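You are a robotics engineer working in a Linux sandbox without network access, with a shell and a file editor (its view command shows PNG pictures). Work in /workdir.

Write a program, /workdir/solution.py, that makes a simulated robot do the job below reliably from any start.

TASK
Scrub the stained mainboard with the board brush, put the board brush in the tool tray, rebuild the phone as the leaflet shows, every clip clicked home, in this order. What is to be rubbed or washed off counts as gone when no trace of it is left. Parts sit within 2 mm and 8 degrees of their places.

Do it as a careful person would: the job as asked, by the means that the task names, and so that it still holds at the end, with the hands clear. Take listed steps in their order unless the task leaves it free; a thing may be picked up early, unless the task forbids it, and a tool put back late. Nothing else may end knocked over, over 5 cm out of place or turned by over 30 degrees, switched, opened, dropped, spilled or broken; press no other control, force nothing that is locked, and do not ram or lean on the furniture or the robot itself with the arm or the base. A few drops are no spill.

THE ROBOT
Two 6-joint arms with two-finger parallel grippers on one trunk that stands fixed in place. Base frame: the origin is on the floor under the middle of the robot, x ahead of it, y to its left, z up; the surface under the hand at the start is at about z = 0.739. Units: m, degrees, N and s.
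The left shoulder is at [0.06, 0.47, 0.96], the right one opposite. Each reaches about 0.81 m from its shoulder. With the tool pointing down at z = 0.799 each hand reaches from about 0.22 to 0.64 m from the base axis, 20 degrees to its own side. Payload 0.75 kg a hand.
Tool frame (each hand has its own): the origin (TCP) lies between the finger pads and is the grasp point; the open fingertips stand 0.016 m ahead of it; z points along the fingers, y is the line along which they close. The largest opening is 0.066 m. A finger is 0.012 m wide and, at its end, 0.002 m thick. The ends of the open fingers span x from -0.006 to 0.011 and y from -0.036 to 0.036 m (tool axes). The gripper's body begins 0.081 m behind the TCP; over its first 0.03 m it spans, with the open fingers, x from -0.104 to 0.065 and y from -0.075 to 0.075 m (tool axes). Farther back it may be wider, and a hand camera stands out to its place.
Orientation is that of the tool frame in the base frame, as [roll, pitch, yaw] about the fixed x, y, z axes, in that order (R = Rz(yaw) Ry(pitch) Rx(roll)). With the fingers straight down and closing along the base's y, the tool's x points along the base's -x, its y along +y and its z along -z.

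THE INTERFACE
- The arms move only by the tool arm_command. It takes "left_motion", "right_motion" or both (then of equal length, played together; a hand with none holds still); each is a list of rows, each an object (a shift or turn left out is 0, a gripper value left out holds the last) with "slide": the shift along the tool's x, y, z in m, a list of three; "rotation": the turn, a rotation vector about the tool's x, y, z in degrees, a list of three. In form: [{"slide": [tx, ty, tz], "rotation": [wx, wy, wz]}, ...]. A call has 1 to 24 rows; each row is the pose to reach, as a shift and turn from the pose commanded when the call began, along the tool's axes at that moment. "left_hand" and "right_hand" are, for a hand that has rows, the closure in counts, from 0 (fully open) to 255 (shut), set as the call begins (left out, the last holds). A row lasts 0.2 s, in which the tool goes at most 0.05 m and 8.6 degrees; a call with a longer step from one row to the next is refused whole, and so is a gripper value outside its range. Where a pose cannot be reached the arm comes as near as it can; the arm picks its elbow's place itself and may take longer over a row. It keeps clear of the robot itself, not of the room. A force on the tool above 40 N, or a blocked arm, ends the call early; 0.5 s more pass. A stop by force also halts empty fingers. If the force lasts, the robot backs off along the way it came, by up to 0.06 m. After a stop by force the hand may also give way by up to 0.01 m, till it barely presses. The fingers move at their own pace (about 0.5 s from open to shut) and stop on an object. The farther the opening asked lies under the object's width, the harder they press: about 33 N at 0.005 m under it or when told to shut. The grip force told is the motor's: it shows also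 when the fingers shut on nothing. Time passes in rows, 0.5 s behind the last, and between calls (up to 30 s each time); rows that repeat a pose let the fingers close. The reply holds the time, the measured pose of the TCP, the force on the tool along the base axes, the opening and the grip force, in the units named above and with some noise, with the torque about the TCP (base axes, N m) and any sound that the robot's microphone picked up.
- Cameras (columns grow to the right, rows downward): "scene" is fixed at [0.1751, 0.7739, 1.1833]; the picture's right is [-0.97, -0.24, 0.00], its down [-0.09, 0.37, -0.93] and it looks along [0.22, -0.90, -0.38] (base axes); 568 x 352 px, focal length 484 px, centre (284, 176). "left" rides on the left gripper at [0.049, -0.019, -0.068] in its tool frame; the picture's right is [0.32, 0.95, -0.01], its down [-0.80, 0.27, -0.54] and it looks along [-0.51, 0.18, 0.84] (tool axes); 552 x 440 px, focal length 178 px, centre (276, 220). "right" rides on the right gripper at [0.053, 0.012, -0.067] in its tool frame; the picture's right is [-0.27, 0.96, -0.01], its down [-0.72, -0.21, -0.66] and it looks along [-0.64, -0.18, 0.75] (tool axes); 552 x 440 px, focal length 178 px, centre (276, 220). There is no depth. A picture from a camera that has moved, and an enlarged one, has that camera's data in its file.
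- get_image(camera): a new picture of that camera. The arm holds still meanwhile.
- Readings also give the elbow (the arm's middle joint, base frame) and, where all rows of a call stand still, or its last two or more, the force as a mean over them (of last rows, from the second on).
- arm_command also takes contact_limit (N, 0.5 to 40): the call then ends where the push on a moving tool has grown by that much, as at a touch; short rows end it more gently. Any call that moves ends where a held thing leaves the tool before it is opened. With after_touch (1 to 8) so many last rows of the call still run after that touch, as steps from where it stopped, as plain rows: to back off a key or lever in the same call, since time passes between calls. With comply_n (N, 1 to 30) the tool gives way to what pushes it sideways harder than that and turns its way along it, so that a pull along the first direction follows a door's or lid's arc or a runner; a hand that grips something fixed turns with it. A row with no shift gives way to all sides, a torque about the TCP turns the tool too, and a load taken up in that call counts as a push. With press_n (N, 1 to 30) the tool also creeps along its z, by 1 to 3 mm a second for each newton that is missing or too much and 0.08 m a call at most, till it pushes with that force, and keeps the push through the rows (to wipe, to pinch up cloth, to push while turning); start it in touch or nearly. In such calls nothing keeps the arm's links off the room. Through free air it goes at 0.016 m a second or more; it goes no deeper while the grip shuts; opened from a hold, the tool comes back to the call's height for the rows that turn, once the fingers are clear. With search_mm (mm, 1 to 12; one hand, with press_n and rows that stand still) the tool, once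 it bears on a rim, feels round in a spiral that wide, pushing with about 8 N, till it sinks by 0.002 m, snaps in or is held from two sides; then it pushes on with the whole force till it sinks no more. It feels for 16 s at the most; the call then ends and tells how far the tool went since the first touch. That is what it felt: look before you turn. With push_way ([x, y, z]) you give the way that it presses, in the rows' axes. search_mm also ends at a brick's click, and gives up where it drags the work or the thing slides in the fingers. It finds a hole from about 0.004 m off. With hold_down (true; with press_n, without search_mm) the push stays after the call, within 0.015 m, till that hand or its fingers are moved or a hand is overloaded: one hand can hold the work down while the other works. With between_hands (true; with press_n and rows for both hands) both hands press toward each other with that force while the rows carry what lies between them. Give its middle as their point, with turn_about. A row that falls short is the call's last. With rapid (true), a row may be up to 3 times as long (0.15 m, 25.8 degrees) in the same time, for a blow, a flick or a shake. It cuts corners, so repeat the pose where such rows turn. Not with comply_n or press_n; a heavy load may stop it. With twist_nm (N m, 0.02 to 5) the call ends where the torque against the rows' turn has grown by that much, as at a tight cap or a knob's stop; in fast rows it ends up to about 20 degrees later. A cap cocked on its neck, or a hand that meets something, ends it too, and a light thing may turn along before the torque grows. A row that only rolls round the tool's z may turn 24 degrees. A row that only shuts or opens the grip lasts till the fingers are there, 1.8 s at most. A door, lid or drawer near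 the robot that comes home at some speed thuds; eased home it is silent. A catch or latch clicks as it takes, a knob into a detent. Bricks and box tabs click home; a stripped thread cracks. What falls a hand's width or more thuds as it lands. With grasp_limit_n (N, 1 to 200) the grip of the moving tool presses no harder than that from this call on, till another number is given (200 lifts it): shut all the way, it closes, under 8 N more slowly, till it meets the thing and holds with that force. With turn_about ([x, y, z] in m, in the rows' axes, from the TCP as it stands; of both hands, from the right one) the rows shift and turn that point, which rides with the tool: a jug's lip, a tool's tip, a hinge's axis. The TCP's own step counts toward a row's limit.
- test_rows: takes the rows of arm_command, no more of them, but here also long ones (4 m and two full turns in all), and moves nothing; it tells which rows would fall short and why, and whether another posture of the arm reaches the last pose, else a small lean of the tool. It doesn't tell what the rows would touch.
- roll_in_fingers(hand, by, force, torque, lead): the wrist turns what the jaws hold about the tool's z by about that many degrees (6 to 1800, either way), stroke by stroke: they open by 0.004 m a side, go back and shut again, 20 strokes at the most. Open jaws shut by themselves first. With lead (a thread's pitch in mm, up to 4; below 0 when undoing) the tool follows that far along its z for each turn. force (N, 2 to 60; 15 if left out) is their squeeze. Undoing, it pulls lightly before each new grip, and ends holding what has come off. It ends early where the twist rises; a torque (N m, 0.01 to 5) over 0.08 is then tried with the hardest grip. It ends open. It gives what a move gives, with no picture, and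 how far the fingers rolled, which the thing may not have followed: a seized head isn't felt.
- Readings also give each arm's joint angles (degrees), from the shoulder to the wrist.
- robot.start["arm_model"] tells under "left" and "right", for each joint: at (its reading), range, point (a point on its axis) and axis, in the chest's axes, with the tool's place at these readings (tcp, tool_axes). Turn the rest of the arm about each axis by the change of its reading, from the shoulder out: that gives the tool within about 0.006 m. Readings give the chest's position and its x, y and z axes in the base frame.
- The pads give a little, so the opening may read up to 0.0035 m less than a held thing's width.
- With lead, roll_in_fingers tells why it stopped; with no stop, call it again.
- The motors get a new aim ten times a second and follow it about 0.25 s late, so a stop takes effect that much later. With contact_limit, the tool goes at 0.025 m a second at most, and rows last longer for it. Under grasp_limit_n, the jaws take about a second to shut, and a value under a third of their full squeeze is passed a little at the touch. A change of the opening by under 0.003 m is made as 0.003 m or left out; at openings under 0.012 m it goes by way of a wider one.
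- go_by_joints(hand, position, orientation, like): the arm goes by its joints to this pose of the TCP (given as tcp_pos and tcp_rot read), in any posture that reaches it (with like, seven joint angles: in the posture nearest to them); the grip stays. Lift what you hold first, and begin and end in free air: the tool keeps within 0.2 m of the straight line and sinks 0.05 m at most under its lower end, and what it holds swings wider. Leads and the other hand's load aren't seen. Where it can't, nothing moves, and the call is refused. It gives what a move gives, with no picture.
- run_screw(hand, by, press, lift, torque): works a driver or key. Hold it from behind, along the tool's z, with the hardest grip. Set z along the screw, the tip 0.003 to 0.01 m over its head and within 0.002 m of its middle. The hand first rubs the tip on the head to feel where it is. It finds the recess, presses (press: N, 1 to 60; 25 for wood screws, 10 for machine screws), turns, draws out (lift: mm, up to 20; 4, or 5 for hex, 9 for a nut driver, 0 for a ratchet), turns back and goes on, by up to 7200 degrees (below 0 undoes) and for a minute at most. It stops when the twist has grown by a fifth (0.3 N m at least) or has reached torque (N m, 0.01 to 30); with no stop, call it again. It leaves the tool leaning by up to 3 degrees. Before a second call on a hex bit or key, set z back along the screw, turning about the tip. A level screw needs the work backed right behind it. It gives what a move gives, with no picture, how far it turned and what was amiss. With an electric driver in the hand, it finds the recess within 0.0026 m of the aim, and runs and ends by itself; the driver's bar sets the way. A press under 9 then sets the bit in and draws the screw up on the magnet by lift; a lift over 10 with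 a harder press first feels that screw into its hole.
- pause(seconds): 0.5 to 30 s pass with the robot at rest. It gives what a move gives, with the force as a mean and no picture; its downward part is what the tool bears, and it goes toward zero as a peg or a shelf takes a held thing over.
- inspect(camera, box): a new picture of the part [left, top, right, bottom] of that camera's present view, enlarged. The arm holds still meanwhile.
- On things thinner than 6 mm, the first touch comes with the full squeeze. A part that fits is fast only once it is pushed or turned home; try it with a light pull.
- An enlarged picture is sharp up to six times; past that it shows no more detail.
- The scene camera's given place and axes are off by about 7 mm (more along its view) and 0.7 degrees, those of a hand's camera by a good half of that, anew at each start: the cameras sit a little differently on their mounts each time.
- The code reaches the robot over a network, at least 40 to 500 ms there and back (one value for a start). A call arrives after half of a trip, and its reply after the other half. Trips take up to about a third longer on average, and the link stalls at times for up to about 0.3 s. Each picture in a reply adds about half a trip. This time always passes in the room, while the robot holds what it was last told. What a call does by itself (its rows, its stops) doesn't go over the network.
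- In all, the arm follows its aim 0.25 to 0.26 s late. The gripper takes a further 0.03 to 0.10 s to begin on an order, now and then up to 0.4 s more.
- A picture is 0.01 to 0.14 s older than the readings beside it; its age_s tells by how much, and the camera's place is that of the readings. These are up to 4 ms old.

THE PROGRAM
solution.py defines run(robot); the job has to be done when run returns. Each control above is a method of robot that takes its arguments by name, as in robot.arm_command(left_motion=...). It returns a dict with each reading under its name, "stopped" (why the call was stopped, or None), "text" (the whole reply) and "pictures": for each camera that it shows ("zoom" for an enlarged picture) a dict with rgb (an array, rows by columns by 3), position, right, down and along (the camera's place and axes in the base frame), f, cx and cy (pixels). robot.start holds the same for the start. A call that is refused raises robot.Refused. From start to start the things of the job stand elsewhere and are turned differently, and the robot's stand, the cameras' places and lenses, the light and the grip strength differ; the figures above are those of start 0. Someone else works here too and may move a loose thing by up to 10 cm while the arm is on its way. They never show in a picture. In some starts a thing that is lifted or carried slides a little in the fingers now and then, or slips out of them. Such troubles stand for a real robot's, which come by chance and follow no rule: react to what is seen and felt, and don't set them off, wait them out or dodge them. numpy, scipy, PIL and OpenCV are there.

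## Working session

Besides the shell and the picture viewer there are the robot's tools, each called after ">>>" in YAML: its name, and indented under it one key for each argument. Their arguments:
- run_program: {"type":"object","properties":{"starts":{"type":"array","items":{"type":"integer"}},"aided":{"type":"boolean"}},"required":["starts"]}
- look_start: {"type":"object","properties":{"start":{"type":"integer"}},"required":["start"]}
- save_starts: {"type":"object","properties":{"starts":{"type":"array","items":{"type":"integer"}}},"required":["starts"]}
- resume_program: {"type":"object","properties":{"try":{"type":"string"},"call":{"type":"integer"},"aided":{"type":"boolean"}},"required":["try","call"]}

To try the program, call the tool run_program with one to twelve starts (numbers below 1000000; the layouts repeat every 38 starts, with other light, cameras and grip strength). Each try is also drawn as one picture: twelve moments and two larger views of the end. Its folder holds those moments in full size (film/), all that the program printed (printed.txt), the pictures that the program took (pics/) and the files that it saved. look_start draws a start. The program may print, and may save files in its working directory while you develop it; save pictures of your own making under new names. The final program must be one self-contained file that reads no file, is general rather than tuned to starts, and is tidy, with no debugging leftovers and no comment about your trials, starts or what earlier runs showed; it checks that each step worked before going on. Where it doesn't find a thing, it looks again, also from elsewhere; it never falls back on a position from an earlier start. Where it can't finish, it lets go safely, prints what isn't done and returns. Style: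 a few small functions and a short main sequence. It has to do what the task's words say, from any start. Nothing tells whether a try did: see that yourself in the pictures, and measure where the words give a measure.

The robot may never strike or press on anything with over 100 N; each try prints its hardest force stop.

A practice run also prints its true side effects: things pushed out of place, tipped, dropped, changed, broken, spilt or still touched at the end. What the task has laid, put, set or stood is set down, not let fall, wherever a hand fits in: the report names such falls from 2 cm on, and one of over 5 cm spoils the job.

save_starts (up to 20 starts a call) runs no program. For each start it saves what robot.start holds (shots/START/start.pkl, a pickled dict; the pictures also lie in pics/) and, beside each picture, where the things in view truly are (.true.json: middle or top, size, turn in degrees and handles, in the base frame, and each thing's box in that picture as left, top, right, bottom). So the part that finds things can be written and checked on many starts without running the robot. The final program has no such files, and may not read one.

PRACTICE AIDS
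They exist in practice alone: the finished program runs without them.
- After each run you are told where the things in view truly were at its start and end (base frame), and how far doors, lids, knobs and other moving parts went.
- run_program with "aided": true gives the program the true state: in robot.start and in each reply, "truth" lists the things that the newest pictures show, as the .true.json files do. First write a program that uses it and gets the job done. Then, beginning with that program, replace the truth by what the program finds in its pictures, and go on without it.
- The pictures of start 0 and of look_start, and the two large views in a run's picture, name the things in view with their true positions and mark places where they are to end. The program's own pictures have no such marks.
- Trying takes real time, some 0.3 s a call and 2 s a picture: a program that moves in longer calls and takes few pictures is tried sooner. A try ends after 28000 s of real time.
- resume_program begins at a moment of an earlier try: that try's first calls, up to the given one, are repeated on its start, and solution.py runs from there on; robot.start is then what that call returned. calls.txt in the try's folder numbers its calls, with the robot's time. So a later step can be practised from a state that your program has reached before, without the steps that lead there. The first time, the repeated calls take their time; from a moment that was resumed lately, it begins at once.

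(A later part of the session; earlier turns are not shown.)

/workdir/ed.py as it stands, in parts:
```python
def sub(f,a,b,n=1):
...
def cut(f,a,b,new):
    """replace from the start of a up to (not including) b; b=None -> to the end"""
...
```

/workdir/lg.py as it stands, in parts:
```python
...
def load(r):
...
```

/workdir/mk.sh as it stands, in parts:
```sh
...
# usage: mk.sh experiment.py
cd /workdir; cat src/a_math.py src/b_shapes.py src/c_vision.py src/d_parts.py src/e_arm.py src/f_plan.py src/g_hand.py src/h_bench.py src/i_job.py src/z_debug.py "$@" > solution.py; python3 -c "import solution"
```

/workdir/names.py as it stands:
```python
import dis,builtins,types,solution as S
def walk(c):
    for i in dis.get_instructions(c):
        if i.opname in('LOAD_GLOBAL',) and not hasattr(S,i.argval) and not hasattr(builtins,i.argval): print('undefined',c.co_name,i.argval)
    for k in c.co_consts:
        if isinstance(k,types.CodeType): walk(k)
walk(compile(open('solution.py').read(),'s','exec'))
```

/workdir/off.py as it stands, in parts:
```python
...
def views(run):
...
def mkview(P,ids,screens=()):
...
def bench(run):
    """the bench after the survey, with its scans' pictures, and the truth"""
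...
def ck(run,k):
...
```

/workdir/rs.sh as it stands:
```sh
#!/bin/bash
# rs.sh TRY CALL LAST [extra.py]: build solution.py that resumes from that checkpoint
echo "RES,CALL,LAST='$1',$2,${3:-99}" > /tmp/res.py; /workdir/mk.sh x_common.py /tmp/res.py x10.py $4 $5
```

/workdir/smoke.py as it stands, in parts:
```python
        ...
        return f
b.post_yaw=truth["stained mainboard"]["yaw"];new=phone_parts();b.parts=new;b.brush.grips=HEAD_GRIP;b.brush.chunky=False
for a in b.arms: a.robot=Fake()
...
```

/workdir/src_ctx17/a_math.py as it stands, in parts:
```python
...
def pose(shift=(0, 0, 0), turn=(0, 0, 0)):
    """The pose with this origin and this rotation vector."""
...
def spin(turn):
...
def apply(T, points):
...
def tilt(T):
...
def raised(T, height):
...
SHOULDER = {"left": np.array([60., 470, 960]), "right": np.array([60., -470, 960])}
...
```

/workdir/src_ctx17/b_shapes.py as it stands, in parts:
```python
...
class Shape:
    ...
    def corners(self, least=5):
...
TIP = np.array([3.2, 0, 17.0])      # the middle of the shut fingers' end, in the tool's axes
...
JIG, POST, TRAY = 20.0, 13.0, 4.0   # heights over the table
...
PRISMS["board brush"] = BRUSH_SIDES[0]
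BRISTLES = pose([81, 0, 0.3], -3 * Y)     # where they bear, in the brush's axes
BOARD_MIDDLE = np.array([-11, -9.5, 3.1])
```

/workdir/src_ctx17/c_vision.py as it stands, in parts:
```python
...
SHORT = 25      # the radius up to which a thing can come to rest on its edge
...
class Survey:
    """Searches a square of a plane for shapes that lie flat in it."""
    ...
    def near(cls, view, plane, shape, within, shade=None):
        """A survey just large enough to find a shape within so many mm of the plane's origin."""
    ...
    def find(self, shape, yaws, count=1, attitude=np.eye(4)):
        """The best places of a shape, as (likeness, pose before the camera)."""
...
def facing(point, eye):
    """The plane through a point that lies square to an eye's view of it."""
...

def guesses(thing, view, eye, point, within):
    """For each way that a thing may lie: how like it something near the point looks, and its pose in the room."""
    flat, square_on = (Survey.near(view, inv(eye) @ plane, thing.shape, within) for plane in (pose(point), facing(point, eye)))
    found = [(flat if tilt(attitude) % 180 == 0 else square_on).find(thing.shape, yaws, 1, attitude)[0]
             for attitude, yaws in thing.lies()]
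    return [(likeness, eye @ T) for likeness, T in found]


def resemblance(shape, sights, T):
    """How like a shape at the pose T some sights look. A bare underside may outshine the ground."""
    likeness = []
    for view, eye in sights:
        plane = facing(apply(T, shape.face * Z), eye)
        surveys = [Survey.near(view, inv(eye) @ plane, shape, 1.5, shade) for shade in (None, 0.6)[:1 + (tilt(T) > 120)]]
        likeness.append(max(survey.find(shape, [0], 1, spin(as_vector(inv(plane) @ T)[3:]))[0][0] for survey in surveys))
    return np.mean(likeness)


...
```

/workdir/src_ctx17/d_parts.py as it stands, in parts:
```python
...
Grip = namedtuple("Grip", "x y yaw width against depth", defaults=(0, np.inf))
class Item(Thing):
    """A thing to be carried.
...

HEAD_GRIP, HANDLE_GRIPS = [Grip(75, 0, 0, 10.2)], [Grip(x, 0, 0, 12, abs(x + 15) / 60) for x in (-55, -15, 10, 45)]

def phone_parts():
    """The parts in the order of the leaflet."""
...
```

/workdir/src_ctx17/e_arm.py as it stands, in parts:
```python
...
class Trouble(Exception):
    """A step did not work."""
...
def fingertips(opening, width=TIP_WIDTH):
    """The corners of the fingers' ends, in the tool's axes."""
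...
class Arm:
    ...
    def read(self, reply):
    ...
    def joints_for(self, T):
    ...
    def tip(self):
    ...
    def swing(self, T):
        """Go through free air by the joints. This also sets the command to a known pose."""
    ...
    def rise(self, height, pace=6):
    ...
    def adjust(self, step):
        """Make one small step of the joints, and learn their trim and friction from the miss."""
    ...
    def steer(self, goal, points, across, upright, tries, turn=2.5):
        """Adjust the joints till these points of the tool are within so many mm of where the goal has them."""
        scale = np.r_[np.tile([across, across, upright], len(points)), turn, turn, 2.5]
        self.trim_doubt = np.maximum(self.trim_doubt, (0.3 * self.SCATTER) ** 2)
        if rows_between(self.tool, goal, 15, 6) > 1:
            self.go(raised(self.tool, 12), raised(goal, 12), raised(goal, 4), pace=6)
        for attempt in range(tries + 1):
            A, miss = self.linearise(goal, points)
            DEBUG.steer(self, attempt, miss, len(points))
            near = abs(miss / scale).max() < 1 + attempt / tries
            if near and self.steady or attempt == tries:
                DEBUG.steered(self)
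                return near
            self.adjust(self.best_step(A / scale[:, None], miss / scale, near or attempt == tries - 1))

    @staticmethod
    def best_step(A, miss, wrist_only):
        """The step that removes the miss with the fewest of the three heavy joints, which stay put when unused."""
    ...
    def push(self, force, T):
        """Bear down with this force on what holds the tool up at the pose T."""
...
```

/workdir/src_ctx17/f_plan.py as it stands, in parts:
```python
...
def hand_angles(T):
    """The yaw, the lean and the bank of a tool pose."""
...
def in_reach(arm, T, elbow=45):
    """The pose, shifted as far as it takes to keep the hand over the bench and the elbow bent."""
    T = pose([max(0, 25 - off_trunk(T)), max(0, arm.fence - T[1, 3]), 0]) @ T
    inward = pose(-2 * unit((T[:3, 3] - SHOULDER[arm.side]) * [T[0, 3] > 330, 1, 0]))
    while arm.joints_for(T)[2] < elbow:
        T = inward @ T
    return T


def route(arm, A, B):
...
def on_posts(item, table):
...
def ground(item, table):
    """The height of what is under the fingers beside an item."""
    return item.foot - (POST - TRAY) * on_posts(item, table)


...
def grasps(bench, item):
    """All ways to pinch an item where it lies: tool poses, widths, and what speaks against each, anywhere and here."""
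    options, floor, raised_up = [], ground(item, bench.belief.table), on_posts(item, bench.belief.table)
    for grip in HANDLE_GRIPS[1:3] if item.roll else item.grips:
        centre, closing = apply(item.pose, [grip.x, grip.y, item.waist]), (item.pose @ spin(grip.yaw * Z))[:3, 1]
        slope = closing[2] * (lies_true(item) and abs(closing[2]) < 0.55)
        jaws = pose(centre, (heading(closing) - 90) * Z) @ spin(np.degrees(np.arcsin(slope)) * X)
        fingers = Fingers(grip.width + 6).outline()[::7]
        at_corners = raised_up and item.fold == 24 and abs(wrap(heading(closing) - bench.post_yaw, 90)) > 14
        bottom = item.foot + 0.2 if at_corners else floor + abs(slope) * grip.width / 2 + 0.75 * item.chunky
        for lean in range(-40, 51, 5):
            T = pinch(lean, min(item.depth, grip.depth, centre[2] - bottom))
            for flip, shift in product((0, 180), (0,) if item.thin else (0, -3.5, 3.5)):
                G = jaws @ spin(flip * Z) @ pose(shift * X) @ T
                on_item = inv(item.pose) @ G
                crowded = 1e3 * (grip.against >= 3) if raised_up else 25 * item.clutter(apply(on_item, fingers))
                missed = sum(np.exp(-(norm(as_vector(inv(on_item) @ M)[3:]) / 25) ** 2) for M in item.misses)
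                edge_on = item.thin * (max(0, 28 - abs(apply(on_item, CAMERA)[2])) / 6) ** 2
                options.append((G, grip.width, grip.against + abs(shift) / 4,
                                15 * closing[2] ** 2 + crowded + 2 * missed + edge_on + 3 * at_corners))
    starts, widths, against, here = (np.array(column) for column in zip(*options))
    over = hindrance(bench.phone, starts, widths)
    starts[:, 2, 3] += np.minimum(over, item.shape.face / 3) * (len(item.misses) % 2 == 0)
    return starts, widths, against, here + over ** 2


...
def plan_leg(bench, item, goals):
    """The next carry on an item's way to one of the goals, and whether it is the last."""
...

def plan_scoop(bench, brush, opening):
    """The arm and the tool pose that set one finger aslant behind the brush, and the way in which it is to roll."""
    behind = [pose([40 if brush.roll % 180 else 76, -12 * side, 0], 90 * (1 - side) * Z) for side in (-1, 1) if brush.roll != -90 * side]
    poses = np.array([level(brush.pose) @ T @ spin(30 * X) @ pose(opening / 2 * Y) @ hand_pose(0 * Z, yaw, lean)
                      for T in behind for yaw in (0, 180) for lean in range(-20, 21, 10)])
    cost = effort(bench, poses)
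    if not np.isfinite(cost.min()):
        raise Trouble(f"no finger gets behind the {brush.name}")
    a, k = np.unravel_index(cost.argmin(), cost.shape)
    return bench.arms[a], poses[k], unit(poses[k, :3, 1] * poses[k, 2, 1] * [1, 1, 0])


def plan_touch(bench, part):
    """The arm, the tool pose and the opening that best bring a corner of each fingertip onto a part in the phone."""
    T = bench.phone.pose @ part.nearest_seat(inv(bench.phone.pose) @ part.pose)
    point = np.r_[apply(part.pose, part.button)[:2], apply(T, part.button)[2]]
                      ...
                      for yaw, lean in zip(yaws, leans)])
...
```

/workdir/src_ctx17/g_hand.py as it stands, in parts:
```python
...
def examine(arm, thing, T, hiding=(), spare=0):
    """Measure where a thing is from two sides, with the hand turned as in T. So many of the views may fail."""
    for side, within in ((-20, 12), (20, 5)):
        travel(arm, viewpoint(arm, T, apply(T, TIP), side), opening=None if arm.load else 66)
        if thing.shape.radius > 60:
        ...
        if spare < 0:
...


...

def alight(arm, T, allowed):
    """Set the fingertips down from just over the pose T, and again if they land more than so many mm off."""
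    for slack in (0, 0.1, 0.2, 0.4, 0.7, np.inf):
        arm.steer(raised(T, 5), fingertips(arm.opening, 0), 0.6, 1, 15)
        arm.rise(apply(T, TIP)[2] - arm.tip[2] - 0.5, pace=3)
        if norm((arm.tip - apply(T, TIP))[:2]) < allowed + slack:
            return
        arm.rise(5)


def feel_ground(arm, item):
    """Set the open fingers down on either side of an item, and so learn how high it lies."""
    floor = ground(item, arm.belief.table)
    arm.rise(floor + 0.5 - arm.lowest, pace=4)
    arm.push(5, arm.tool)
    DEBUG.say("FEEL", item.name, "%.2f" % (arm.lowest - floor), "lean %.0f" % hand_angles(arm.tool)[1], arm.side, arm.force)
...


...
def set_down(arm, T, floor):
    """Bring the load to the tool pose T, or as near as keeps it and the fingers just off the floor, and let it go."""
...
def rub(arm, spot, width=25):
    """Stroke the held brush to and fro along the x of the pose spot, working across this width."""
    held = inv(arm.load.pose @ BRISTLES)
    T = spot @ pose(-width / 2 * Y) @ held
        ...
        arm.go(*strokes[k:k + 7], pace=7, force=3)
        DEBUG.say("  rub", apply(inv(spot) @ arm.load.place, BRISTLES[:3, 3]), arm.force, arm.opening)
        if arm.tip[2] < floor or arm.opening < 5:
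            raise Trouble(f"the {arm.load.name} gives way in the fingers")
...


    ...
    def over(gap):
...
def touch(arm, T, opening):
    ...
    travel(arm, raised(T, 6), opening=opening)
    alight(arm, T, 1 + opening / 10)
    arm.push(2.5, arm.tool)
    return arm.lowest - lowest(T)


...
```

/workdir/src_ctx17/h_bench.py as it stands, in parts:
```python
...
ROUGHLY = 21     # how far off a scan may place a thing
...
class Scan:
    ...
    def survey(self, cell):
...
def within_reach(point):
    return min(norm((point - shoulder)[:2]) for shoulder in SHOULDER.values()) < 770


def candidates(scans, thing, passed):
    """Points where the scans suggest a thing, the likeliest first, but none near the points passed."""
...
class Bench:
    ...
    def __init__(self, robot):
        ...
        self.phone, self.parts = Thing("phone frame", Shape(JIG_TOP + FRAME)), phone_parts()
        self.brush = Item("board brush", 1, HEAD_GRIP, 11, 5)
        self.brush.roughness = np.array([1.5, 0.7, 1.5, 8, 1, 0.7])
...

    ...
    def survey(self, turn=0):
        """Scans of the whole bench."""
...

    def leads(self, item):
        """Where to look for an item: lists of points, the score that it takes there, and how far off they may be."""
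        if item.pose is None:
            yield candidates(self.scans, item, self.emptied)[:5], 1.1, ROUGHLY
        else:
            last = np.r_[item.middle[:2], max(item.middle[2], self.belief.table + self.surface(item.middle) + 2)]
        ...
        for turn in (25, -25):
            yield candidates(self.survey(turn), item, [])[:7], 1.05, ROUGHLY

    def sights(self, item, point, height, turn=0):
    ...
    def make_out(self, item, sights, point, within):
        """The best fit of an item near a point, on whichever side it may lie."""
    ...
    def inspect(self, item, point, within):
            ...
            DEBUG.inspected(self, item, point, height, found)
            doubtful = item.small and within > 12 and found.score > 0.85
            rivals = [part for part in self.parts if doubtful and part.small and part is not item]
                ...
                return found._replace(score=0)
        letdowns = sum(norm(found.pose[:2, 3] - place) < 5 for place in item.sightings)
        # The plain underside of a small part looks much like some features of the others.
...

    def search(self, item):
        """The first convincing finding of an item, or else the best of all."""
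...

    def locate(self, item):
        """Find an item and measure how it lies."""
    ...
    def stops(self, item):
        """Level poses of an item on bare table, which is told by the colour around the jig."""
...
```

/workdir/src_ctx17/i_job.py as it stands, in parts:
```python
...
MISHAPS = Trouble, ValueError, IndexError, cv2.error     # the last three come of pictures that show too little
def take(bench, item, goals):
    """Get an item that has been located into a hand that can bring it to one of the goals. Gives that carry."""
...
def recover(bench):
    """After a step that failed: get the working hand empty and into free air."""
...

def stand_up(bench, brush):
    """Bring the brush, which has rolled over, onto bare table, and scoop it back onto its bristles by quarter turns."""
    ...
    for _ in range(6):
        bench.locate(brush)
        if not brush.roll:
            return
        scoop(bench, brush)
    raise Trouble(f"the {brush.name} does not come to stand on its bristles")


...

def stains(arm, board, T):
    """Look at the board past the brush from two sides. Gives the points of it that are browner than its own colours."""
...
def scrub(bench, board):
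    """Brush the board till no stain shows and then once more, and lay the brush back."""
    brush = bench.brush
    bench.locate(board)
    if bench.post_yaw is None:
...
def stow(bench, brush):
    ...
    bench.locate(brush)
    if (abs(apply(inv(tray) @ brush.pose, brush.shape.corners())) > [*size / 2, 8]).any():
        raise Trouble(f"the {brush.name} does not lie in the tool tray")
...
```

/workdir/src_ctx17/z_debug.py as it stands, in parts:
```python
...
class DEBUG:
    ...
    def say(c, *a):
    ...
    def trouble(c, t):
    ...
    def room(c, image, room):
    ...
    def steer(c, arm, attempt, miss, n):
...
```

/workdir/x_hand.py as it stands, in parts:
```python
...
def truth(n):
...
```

```bash
cd /workdir && cat > /tmp/e.py <<'E'
from ed import *
# brush on its side
sub('b_shapes','''BRISTLES = pose([81, 0, 0.3], -3 * Y)     # where they bear, in the brush's axes
''','''BRISTLES = {0: pose([81, 0, 0.3], -3 * Y),     # where they bear: with their edge, if the brush was found on its side
            **{90 * side: pose([81, 9 * side, 1.5], 38 * side * X) @ spin(-5 * Y) for side in (-1, 1)}}
''')
sub('d_parts','''HEAD_GRIP, HANDLE_GRIPS = [Grip(75, 0, 0, 10.2)], [Grip(x, 0, 0, 12, abs(x + 15) / 60) for x in (-55, -15, 10, 45)]''',
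'''SCRUBBING_GRIPS = {0: Grip(75, 0, 0, 10.2), 90: Grip(54, -4.5, 0, 6), -90: Grip(54, 4.5, 0, 6), 180: Grip(0, 0, 0, 13)}
HANDLE_GRIPS = [Grip(x, 0, 0, 12, abs(x + 15) / 60) for x in (-15, 10, -55, 45)]''')
sub('f_plan','for grip in HANDLE_GRIPS[1:3] if item.roll else item.grips:','for grip in item.grips[:2 if item.roll else None]:')
cut('f_plan','def plan_scoop','def plan_touch','')
sub('h_bench','Item("board brush", 1, HEAD_GRIP, 11, 5)','Item("board brush", 1, HANDLE_GRIPS, 8, 5)')
sub('g_hand','held = inv(arm.load.pose @ BRISTLES)','held = inv(arm.load.pose @ BRISTLES[arm.load.roll])')
sub('g_hand','BRISTLES[:3, 3]), arm.force','BRISTLES[arm.load.roll][:3, 3]), arm.force')
sub('g_hand','arm.tip[2] < floor or arm.opening < 5','arm.tip[2] < floor or arm.opening < 3.5')
cut('i_job','def stand_up','def stains','''def take_brush(bench, brush, spot):
    """Get the brush into a hand that can bring its bristles to the pose spot. One that lies on its back is tipped over."""
    bench.locate(brush)
    roll = brush.roll
    brush.grips, brush.waist = [SCRUBBING_GRIPS[roll]], 8 if roll else 11
    if roll in BRISTLES:
        carry = take(bench, brush, [spot @ inv(BRISTLES[roll])])
        if brush.roll == roll:
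            return carry
    else:
        carry = take(bench, brush, raised(bench.stops(brush), 10) @ spin(48 * X))
        set_down(carry.arm, carry.end, bench.belief.table)
    raise Trouble(f"the {brush.name} has rolled over")


''')
sub('i_job','''    brush = bench.brush
    bench.locate(board)''','''    bench.locate(board)''')
sub('i_job','''    bench.locate(brush)
    if brush.roll:
        stand_up(bench, brush)
    carry = take(bench, brush, [pose(middle, yaw * Z) @ inv(BRISTLES)])
''','''    carry = take_brush(bench, bench.brush, pose(middle, yaw * Z))
''')
sub('i_job','''    if (abs(apply(inv(tray) @ brush.pose, brush.shape.corners())) > [*size / 2, 8]).any():''',
'''    corners = apply(inv(tray) @ brush.pose, brush.shape.corners())
    if (abs(corners[:, :2]) > size / 2).any() or corners[:, 2].mean() > 10:''')
# ground
sub('f_plan','''    return item.foot - (POST - TRAY) * on_posts(item, table)''',
'''    return (item.pose[2, 3] if tilt(item.pose) < 1.5 else item.foot) - (POST - TRAY) * on_posts(item, table)''')
# alight
cut('g_hand','def alight','def feel_ground','''def alight(arm, T, allowed):
    """Set the fingertips down lightly from just over the pose T, and again if they land more than so many mm off."""
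    aim = raised(T, 5)
    for slack in (0, 0.1, 0.2, 0.4, 0.7, np.inf):
        arm.steer(aim, fingertips(arm.opening, 0), 0.6, 1, 15)
        arm.rise(apply(T, TIP)[2] - arm.tip[2] - 0.5, pace=3)
        miss = (arm.tip - apply(T, TIP)) * [1, 1, 0]
        if norm(miss) < allowed + slack:
            break
        aim = pose(-0.5 * miss.clip(-2, 2)) @ aim
        arm.rise(5)
    arm.push(2.5, raised(arm.tool, min(0, apply(T, TIP)[2] + 1.5 - arm.tip[2])))


''')
sub('g_hand','''    alight(arm, T, 1 + opening / 10)
    arm.push(2.5, arm.tool)
''','''    alight(arm, T, 1 + opening / 10)
''')
# re-sync
sub('e_arm','''            self.adjust(self.best_step(A / scale[:, None], miss / scale, near or attempt == tries - 1))
''','''            if attempt == 3 and abs(miss[:-3]).max() > 3.5 + upright:      # the robot may have cut a command short
                self.swing(raised(self.tool, 3))
            else:
                self.adjust(self.best_step(A / scale[:, None], miss / scale, near or attempt == tries - 1))
''')
# elbow
sub('f_plan','''    """The pose, shifted as far as it takes to keep the hand over the bench and the elbow bent."""''',
'''    """The pose, shifted as far as it takes to keep the hand over the bench, and the elbow bent and off the wall."""''')
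sub('f_plan','''        T = inward @ T
''','''        T = inward @ T
    while arm.joints_for(T)[1] < -15:
        T = pose(5 * X) @ T
''')
sub('h_bench','return min(norm((point - shoulder)[:2]) for shoulder in SHOULDER.values()) < 770','return point[0] > 210 and min(norm((point - shoulder)[:2]) for shoulder in SHOULDER.values()) < 770')
# leaning long things
cut('c_vision','def guesses','def resemblance','''def guesses(thing, view, eye, point, within):
    """For each way that a thing may lie or lean: how like it something near the point looks, and its pose in the room."""
    shape, lies = thing.shape, thing.lies()
    slopes = [650 / shape.radius * axis for axis in (X, -X, Y, -Y) if thing.loose and SHORT < shape.radius < 60]
    flat, square_on, *sloping = (Survey.near(view, inv(eye) @ plane, shape, within)
                                 for plane in [pose(point), facing(point, eye)] + [pose(point, slope) for slope in slopes])
    found = [(flat if tilt(attitude) % 180 == 0 else square_on).find(shape, yaws, 1, attitude)[0] for attitude, yaws in lies]
    return [(likeness, eye @ T) for likeness, T in found + [survey.find(shape, lies[0][1])[0] for survey in sloping]]


''')
# search
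sub('h_bench','''    def leads(self, item):
        """Where to look for an item: lists of points, the score that it takes there, and how far off they may be."""
''','''    def leads(self, item):
        """Where to look for an item: lists of points, the score that it takes there, and how far off they may be."""
        passed = []
''')
sub('h_bench','''            yield candidates(self.scans, item, self.emptied)[:5], 1.1, ROUGHLY
''','''            passed += candidates(self.scans, item, self.emptied)[:5]
            yield passed, 1.1, ROUGHLY
''')
sub('h_bench','''            yield candidates(self.survey(turn), item, [])[:7], 1.05, ROUGHLY
''','''            scans = self.survey(turn)
            best = candidates(scans, item, [])[:2]
            points = best + candidates(scans, item, passed + best)[:6]
            passed = passed + points
            yield points, 1.05, ROUGHLY
''')
sub('h_bench','doubtful = item.small and within > 12 and found.score > 0.85','doubtful = item.small and within > 12 and found.score > (0.7 if tilt(found.pose) < 20 else 0.85)')
cut('h_bench','        letdowns = sum(','    def search','''        return found._replace(score=found.score - self.suspicion(item, found.pose))

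    def suspicion(self, item, T):
        """What speaks against an item at a pose: fruitless grasps there, or other parts that it may be mistaken for."""
        letdowns = sum(norm(T[:2, 3] - place) < 5 for place in item.sightings)
        twin = any(norm((T - part.pose)[:3, 3]) < 4 for part in self.parts if part is not item and part.small and part.laid)
        decoy = tilt(T) > 150 and T[2, 3] - item.shape.face > self.belief.table + POST - 4     # an underside is plain
        return 0.1 * min(letdowns, 2) + 0.5 * (twin and item.small) + 0.35 * decoy

''')
E
python3 /tmp/e.py 2>&1 | tail -3 || true; cd /workdir; PYTHONPATH=. python3 /tmp/e.py; grep -n "TIME CAP" src/z_debug.py | cut -c1-200; cat ed.py
```

```text
135:                    if time.time() - c.t0 > getattr(c, 'cap', 6600): raise KeyError('TIME CAP')
def sub(f,a,b,n=1):
    f='/workdir/src/'+f.replace('.py','')+'.py' if '/' not in f else f
    s=open(f).read()
    assert s.count(a)>=1,('missing',f,a[:60])
    assert n==0 or s.count(a)==n,('count',s.count(a),f,a[:60])
    open(f,'w').write(s.replace(a,b))
def cut(f,a,b,new):
    """replace from the start of a up to (not including) b; b=None -> to the end"""
    f='/workdir/src/'+f.replace('.py','')+'.py' if '/' not in f else f
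    s=open(f).read();assert s.count(a)==1,('count',s.count(a),a[:60]);i=s.index(a);j=len(s) if b is None else s.index(b,i+1)
    open(f,'w').write(s[:i]+new+s[j:])Traceback (most recent call last):
  File "/tmp/e.py", line 3, in <module>
    sub('b_shapes','''BRISTLES = pose([81, 0, 0.3], -3 * Y)     # where they bear, in the brush's axes
    ~~~^^^^^^^^^^^^^^^^^^^^^^^^^^^^^^^^^^^^^^^^^^^^^^^^^^^^^^^^^^^^^^^^^^^^^^^^^^^^^^^^^^^^^^^^^^^^^^^
    ''','''BRISTLES = {0: pose([81, 0, 0.3], -3 * Y),     # where they bear: with their edge, if the brush was found on its side
    ^^^^^^^^^^^^^^^^^^^^^^^^^^^^^^^^^^^^^^^^^^^^^^^^^^^^^^^^^^^^^^^^^^^^^^^^^^^^^^^^^^^^^^^^^^^^^^^^^^^^^^^^^^^^^^^^^^^^^^^^^^^^
                **{90 * side: pose([81, 9 * side, 1.5], 38 * side * X) @ spin(-5 * Y) for side in (-1, 1)}}
                ^^^^^^^^^^^^^^^^^^^^^^^^^^^^^^^^^^^^^^^^^^^^^^^^^^^^^^^^^^^^^^^^^^^^^^^^^^^^^^^^^^^^^^^^^^^
    ''')
    ^^^^
  File "/workdir/ed.py", line 4, in sub
    assert s.count(a)>=1,('missing',f,a[:60])
           ^^^^^^^^^^^^^
AssertionError: ('missing', '/workdir/src/b_shapes.py', 'BRISTLES = pose([81, 0, 0.3], -3 * Y)     # where they bear,')
```

```bash
cd /workdir && grep -c "suspicion" src/h_bench.py && cat > x15.py <<'E'

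_scrub=scrub
def scrub(b,board):
    c=np.array(DEBUG.truth['board brush']['centre'][:2])
    if not hasattr(b,'toppled'):
        b.toppled=1;br=b.brush
        if min(norm(c-p) for p in ((.395,.081),(.334,.058),(.33,.11),(.315,.08)))<.0015:
            for k in range(6):
                try:
                    b.locate(br);say('STATE',br.roll)
                    if br.roll: break
                    cr=take(b,br,raised(b.stops(br),12)@spin(50*X));set_down(cr.arm,cr.end,b.belief.table)
                except MISHAPS as e: DEBUG.trouble(e);recover(b)
    return _scrub(b,board)
E
sed -i 's/;b.brush.grips=HEAD_GRIP//' smoke.py
cat > /tmp/s.py <<'E'
import sys;sys.path.insert(0,'/workdir');sys.argv=['x','046_start276','coin','finger','scrub','cover']
exec(open('/workdir/smoke.py').read())
br=b.brush
for roll in (90,-90,180):
    br.roll=roll;br.shape=br.sides[roll];br.pose[2,3]=b.belief.table
    try: scrub(b,b.parts[5])
    except Trouble as e: print(roll,e,np.round(hand_angles(b.arm.tool)));recover(b)
E
./rs.sh x 0 99 x15.py && python3 names.py; timeout 200 python3 -u /tmp/s.py 2>&1 | tail -12 | cut -c1-200
cat > t81.py <<'E'
from off import *
import time
np.set_printoptions(precision=1,suppress=True,linewidth=200)
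run='046_start270';L,P,Fs=views(run);b=ck(run,12);it=[p for p in phone_parts() if 'shield' in p.name][0];it.loose=True
l=Fs[360];sights=[(mkview(P,i,s),e) for i,s,e in zip(l[3],l[4],l[5])];t=time.time()
f=b.make_out(it,sights,l[6],16);print(f.score,f.pose[:3,3],tilt(f.pose),time.time()-t)
b.search=lambda i:f;b.arm.load=it;b.locate(it);c,d=plan_leg(b,it,[]);print(c.arm and (c.arm.side,hand_angles(c.start),c.width,c.cost,apply(c.start,TIP)))
E
timeout 100 python3 -u t81.py
```

```text
2
scrubbing the stained mainboard the board brush gives way in the fingers 0s
fitting the coin motor the coin motor is not at its seat 3s
fitting the fingerprint sensor the fingerprint sensor is not at its seat 1s
fitting the back cover the back cover is not at its seat 2s
90 the board brush gives way in the fingers [-22.  -7. -38.]
-90 the board brush gives way in the fingers [-30.  -7.  38.]
180 the board brush has rolled over [-270.   10.   48.]
1.0965064819624204 [633.5  11.9 746.8] 20.156373640754698 3.504039764404297
None
```

```bash
cd /workdir && cat > /tmp/e.py <<'E'
from ed import *
sub('g_hand','''    """Measure where a thing is from two sides, with the hand turned as in T. So many of the views may fail."""
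    for side, within in ((-20, 12), (20, 5)):
''','''    """Measure where a thing is from two places, with the hand turned as in T. So many of the views may fail.

    A load is kept on the robot's side of the thing, where the table is within reach.
    """
    for side, within in zip(np.copysign([32, 12], T[0, 1]) if arm.load else (-20, 20), (12, 5)):
''')
E
python3 /tmp/e.py; ./rs.sh x 0 99 x15.py && python3 names.py; timeout 200 python3 -u smoke.py 046_start295 2>&1 | tail -14 | cut -c1-100
```

```text
fitting the selfie camera the selfie camera does not come away freely 2s
fitting the coin motor the coin motor does not come away freely 2s
fitting the earpiece the earpiece is not at its seat 3s
fitting the wide camera the wide camera is not at its seat 3s
fitting the main camera the main camera is not at its seat 3s
fitting the stained mainboard the stained mainboard does not come away freely 3s
fitting the loudspeaker the loudspeaker is not at its seat 3s
fitting the charging board the charging board is not at its seat 3s
fitting the flat battery the flat battery is not at its seat 2s
fitting the link ribbon the link ribbon is not at its seat 1s
fitting the board shield the board shield is not at its seat 4s
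fitting the fingerprint sensor the fingerprint sensor does not come away freely 2s
fitting the back cover the back cover is not at its seat 3s
fitting the camera bezel the camera bezel is not at its seat 3s
```

```bash
cd /workdir && ls -la solution.py src/ && wc -l src/*.py && cat x15.py && cat rs.sh && cat mk.sh && cat x10.py
```

```text
-rw-r--r-- 1 agent agent 130349 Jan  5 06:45 solution.py

src/:
total 160
drwxr-xr-x  2 agent agent  4096 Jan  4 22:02 .
drwxr-xr-x 20 agent agent  4096 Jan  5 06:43 ..
-rw-r--r--  1 agent agent  4255 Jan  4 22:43 a_math.py
-rw-r--r--  1 agent agent 13400 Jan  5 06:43 b_shapes.py
-rw-r--r--  1 agent agent 26431 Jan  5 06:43 c_vision.py
-rw-r--r--  1 agent agent  4414 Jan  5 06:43 d_parts.py
-rw-r--r--  1 agent agent 16787 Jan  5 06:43 e_arm.py
-rw-r--r--  1 agent agent 11234 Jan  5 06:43 f_plan.py
-rw-r--r--  1 agent agent 14714 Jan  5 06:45 g_hand.py
-rw-r--r--  1 agent agent 18033 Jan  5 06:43 h_bench.py
-rw-r--r--  1 agent agent  9450 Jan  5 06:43 i_job.py
-rw-r--r--  1 agent agent  9538 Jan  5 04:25 z_debug.py
   128 src/a_math.py
   237 src/b_shapes.py
   474 src/c_vision.py
    83 src/d_parts.py
   314 src/e_arm.py
   202 src/f_plan.py
   302 src/g_hand.py
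   326 src/h_bench.py
   215 src/i_job.py
   175 src/z_debug.py
  2456 total

_scrub=scrub
def scrub(b,board):
    c=np.array(DEBUG.truth['board brush']['centre'][:2])
    if not hasattr(b,'toppled'):
        b.toppled=1;br=b.brush
        if min(norm(c-p) for p in ((.395,.081),(.334,.058),(.33,.11),(.315,.08)))<.0015:
            for k in range(6):
                try:
                    b.locate(br);say('STATE',br.roll)
                    if br.roll: break
                    cr=take(b,br,raised(b.stops(br),12)@spin(50*X));set_down(cr.arm,cr.end,b.belief.table)
                except MISHAPS as e: DEBUG.trouble(e);recover(b)
    return _scrub(b,board)
#!/bin/bash
# rs.sh TRY CALL LAST [extra.py]: build solution.py that resumes from that checkpoint
echo "RES,CALL,LAST='$1',$2,${3:-99}" > /tmp/res.py; /workdir/mk.sh x_common.py /tmp/res.py x10.py $4 $5
#!/bin/bash
# usage: mk.sh experiment.py
cd /workdir; cat src/a_math.py src/b_shapes.py src/c_vision.py src/d_parts.py src/e_arm.py src/f_plan.py src/g_hand.py src/h_bench.py src/i_job.py src/z_debug.py "$@" > solution.py; python3 -c "import solution"

import traceback,glob
def resumed(robot):
    """the checkpoint whose arms stand like the robot's now"""
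    for f in sorted(glob.glob('/workdir/runs/%s/ck*.pkl'%RES)):
        if f.endswith('ck%d.pkl'%CALL): return DEBUG.restore(robot,f)
def refresh(b):
    b.belief.lasting=[0,*b.arms[0].slot,*b.arms[1].slot]
    new=phone_parts()
    for p,n in zip(b.parts,new):
        for k,v in n.__dict__.items():
            if k not in ('pose','hand','slot','clutter','misses'): setattr(p,k,v)
def main(robot):
    if robot.start['time_s']>1: b,k0=resumed(robot);refresh(b)
    else: b,k0=Bench(robot),0;b.get_bearings()
    steps=[(scrub,b.parts[5]),(stow,b.brush)]+[(install,p) for p in b.parts]
    for k,(f,p) in list(enumerate(steps))[k0:]:
        DEBUG.checkpoint((b,k),'%d %s cpu %d'%(k,p.name,time.process_time()))
        if k>LAST: return
        try: persist(b,f,p)
        except (Lost,*MISHAPS) as e: say("FAILED",p.name,e);recover(b)
    b.use(None);DEBUG.checkpoint((b,99),'end')
    for p in b.parts: say('END',p.name,*DEBUG.rel(p.name),'want',p.seats[0][:3,3])
def run(robot):
    try: main(DEBUG.wrap(robot))
    except Exception: say(traceback.format_exc()[-900:])
```

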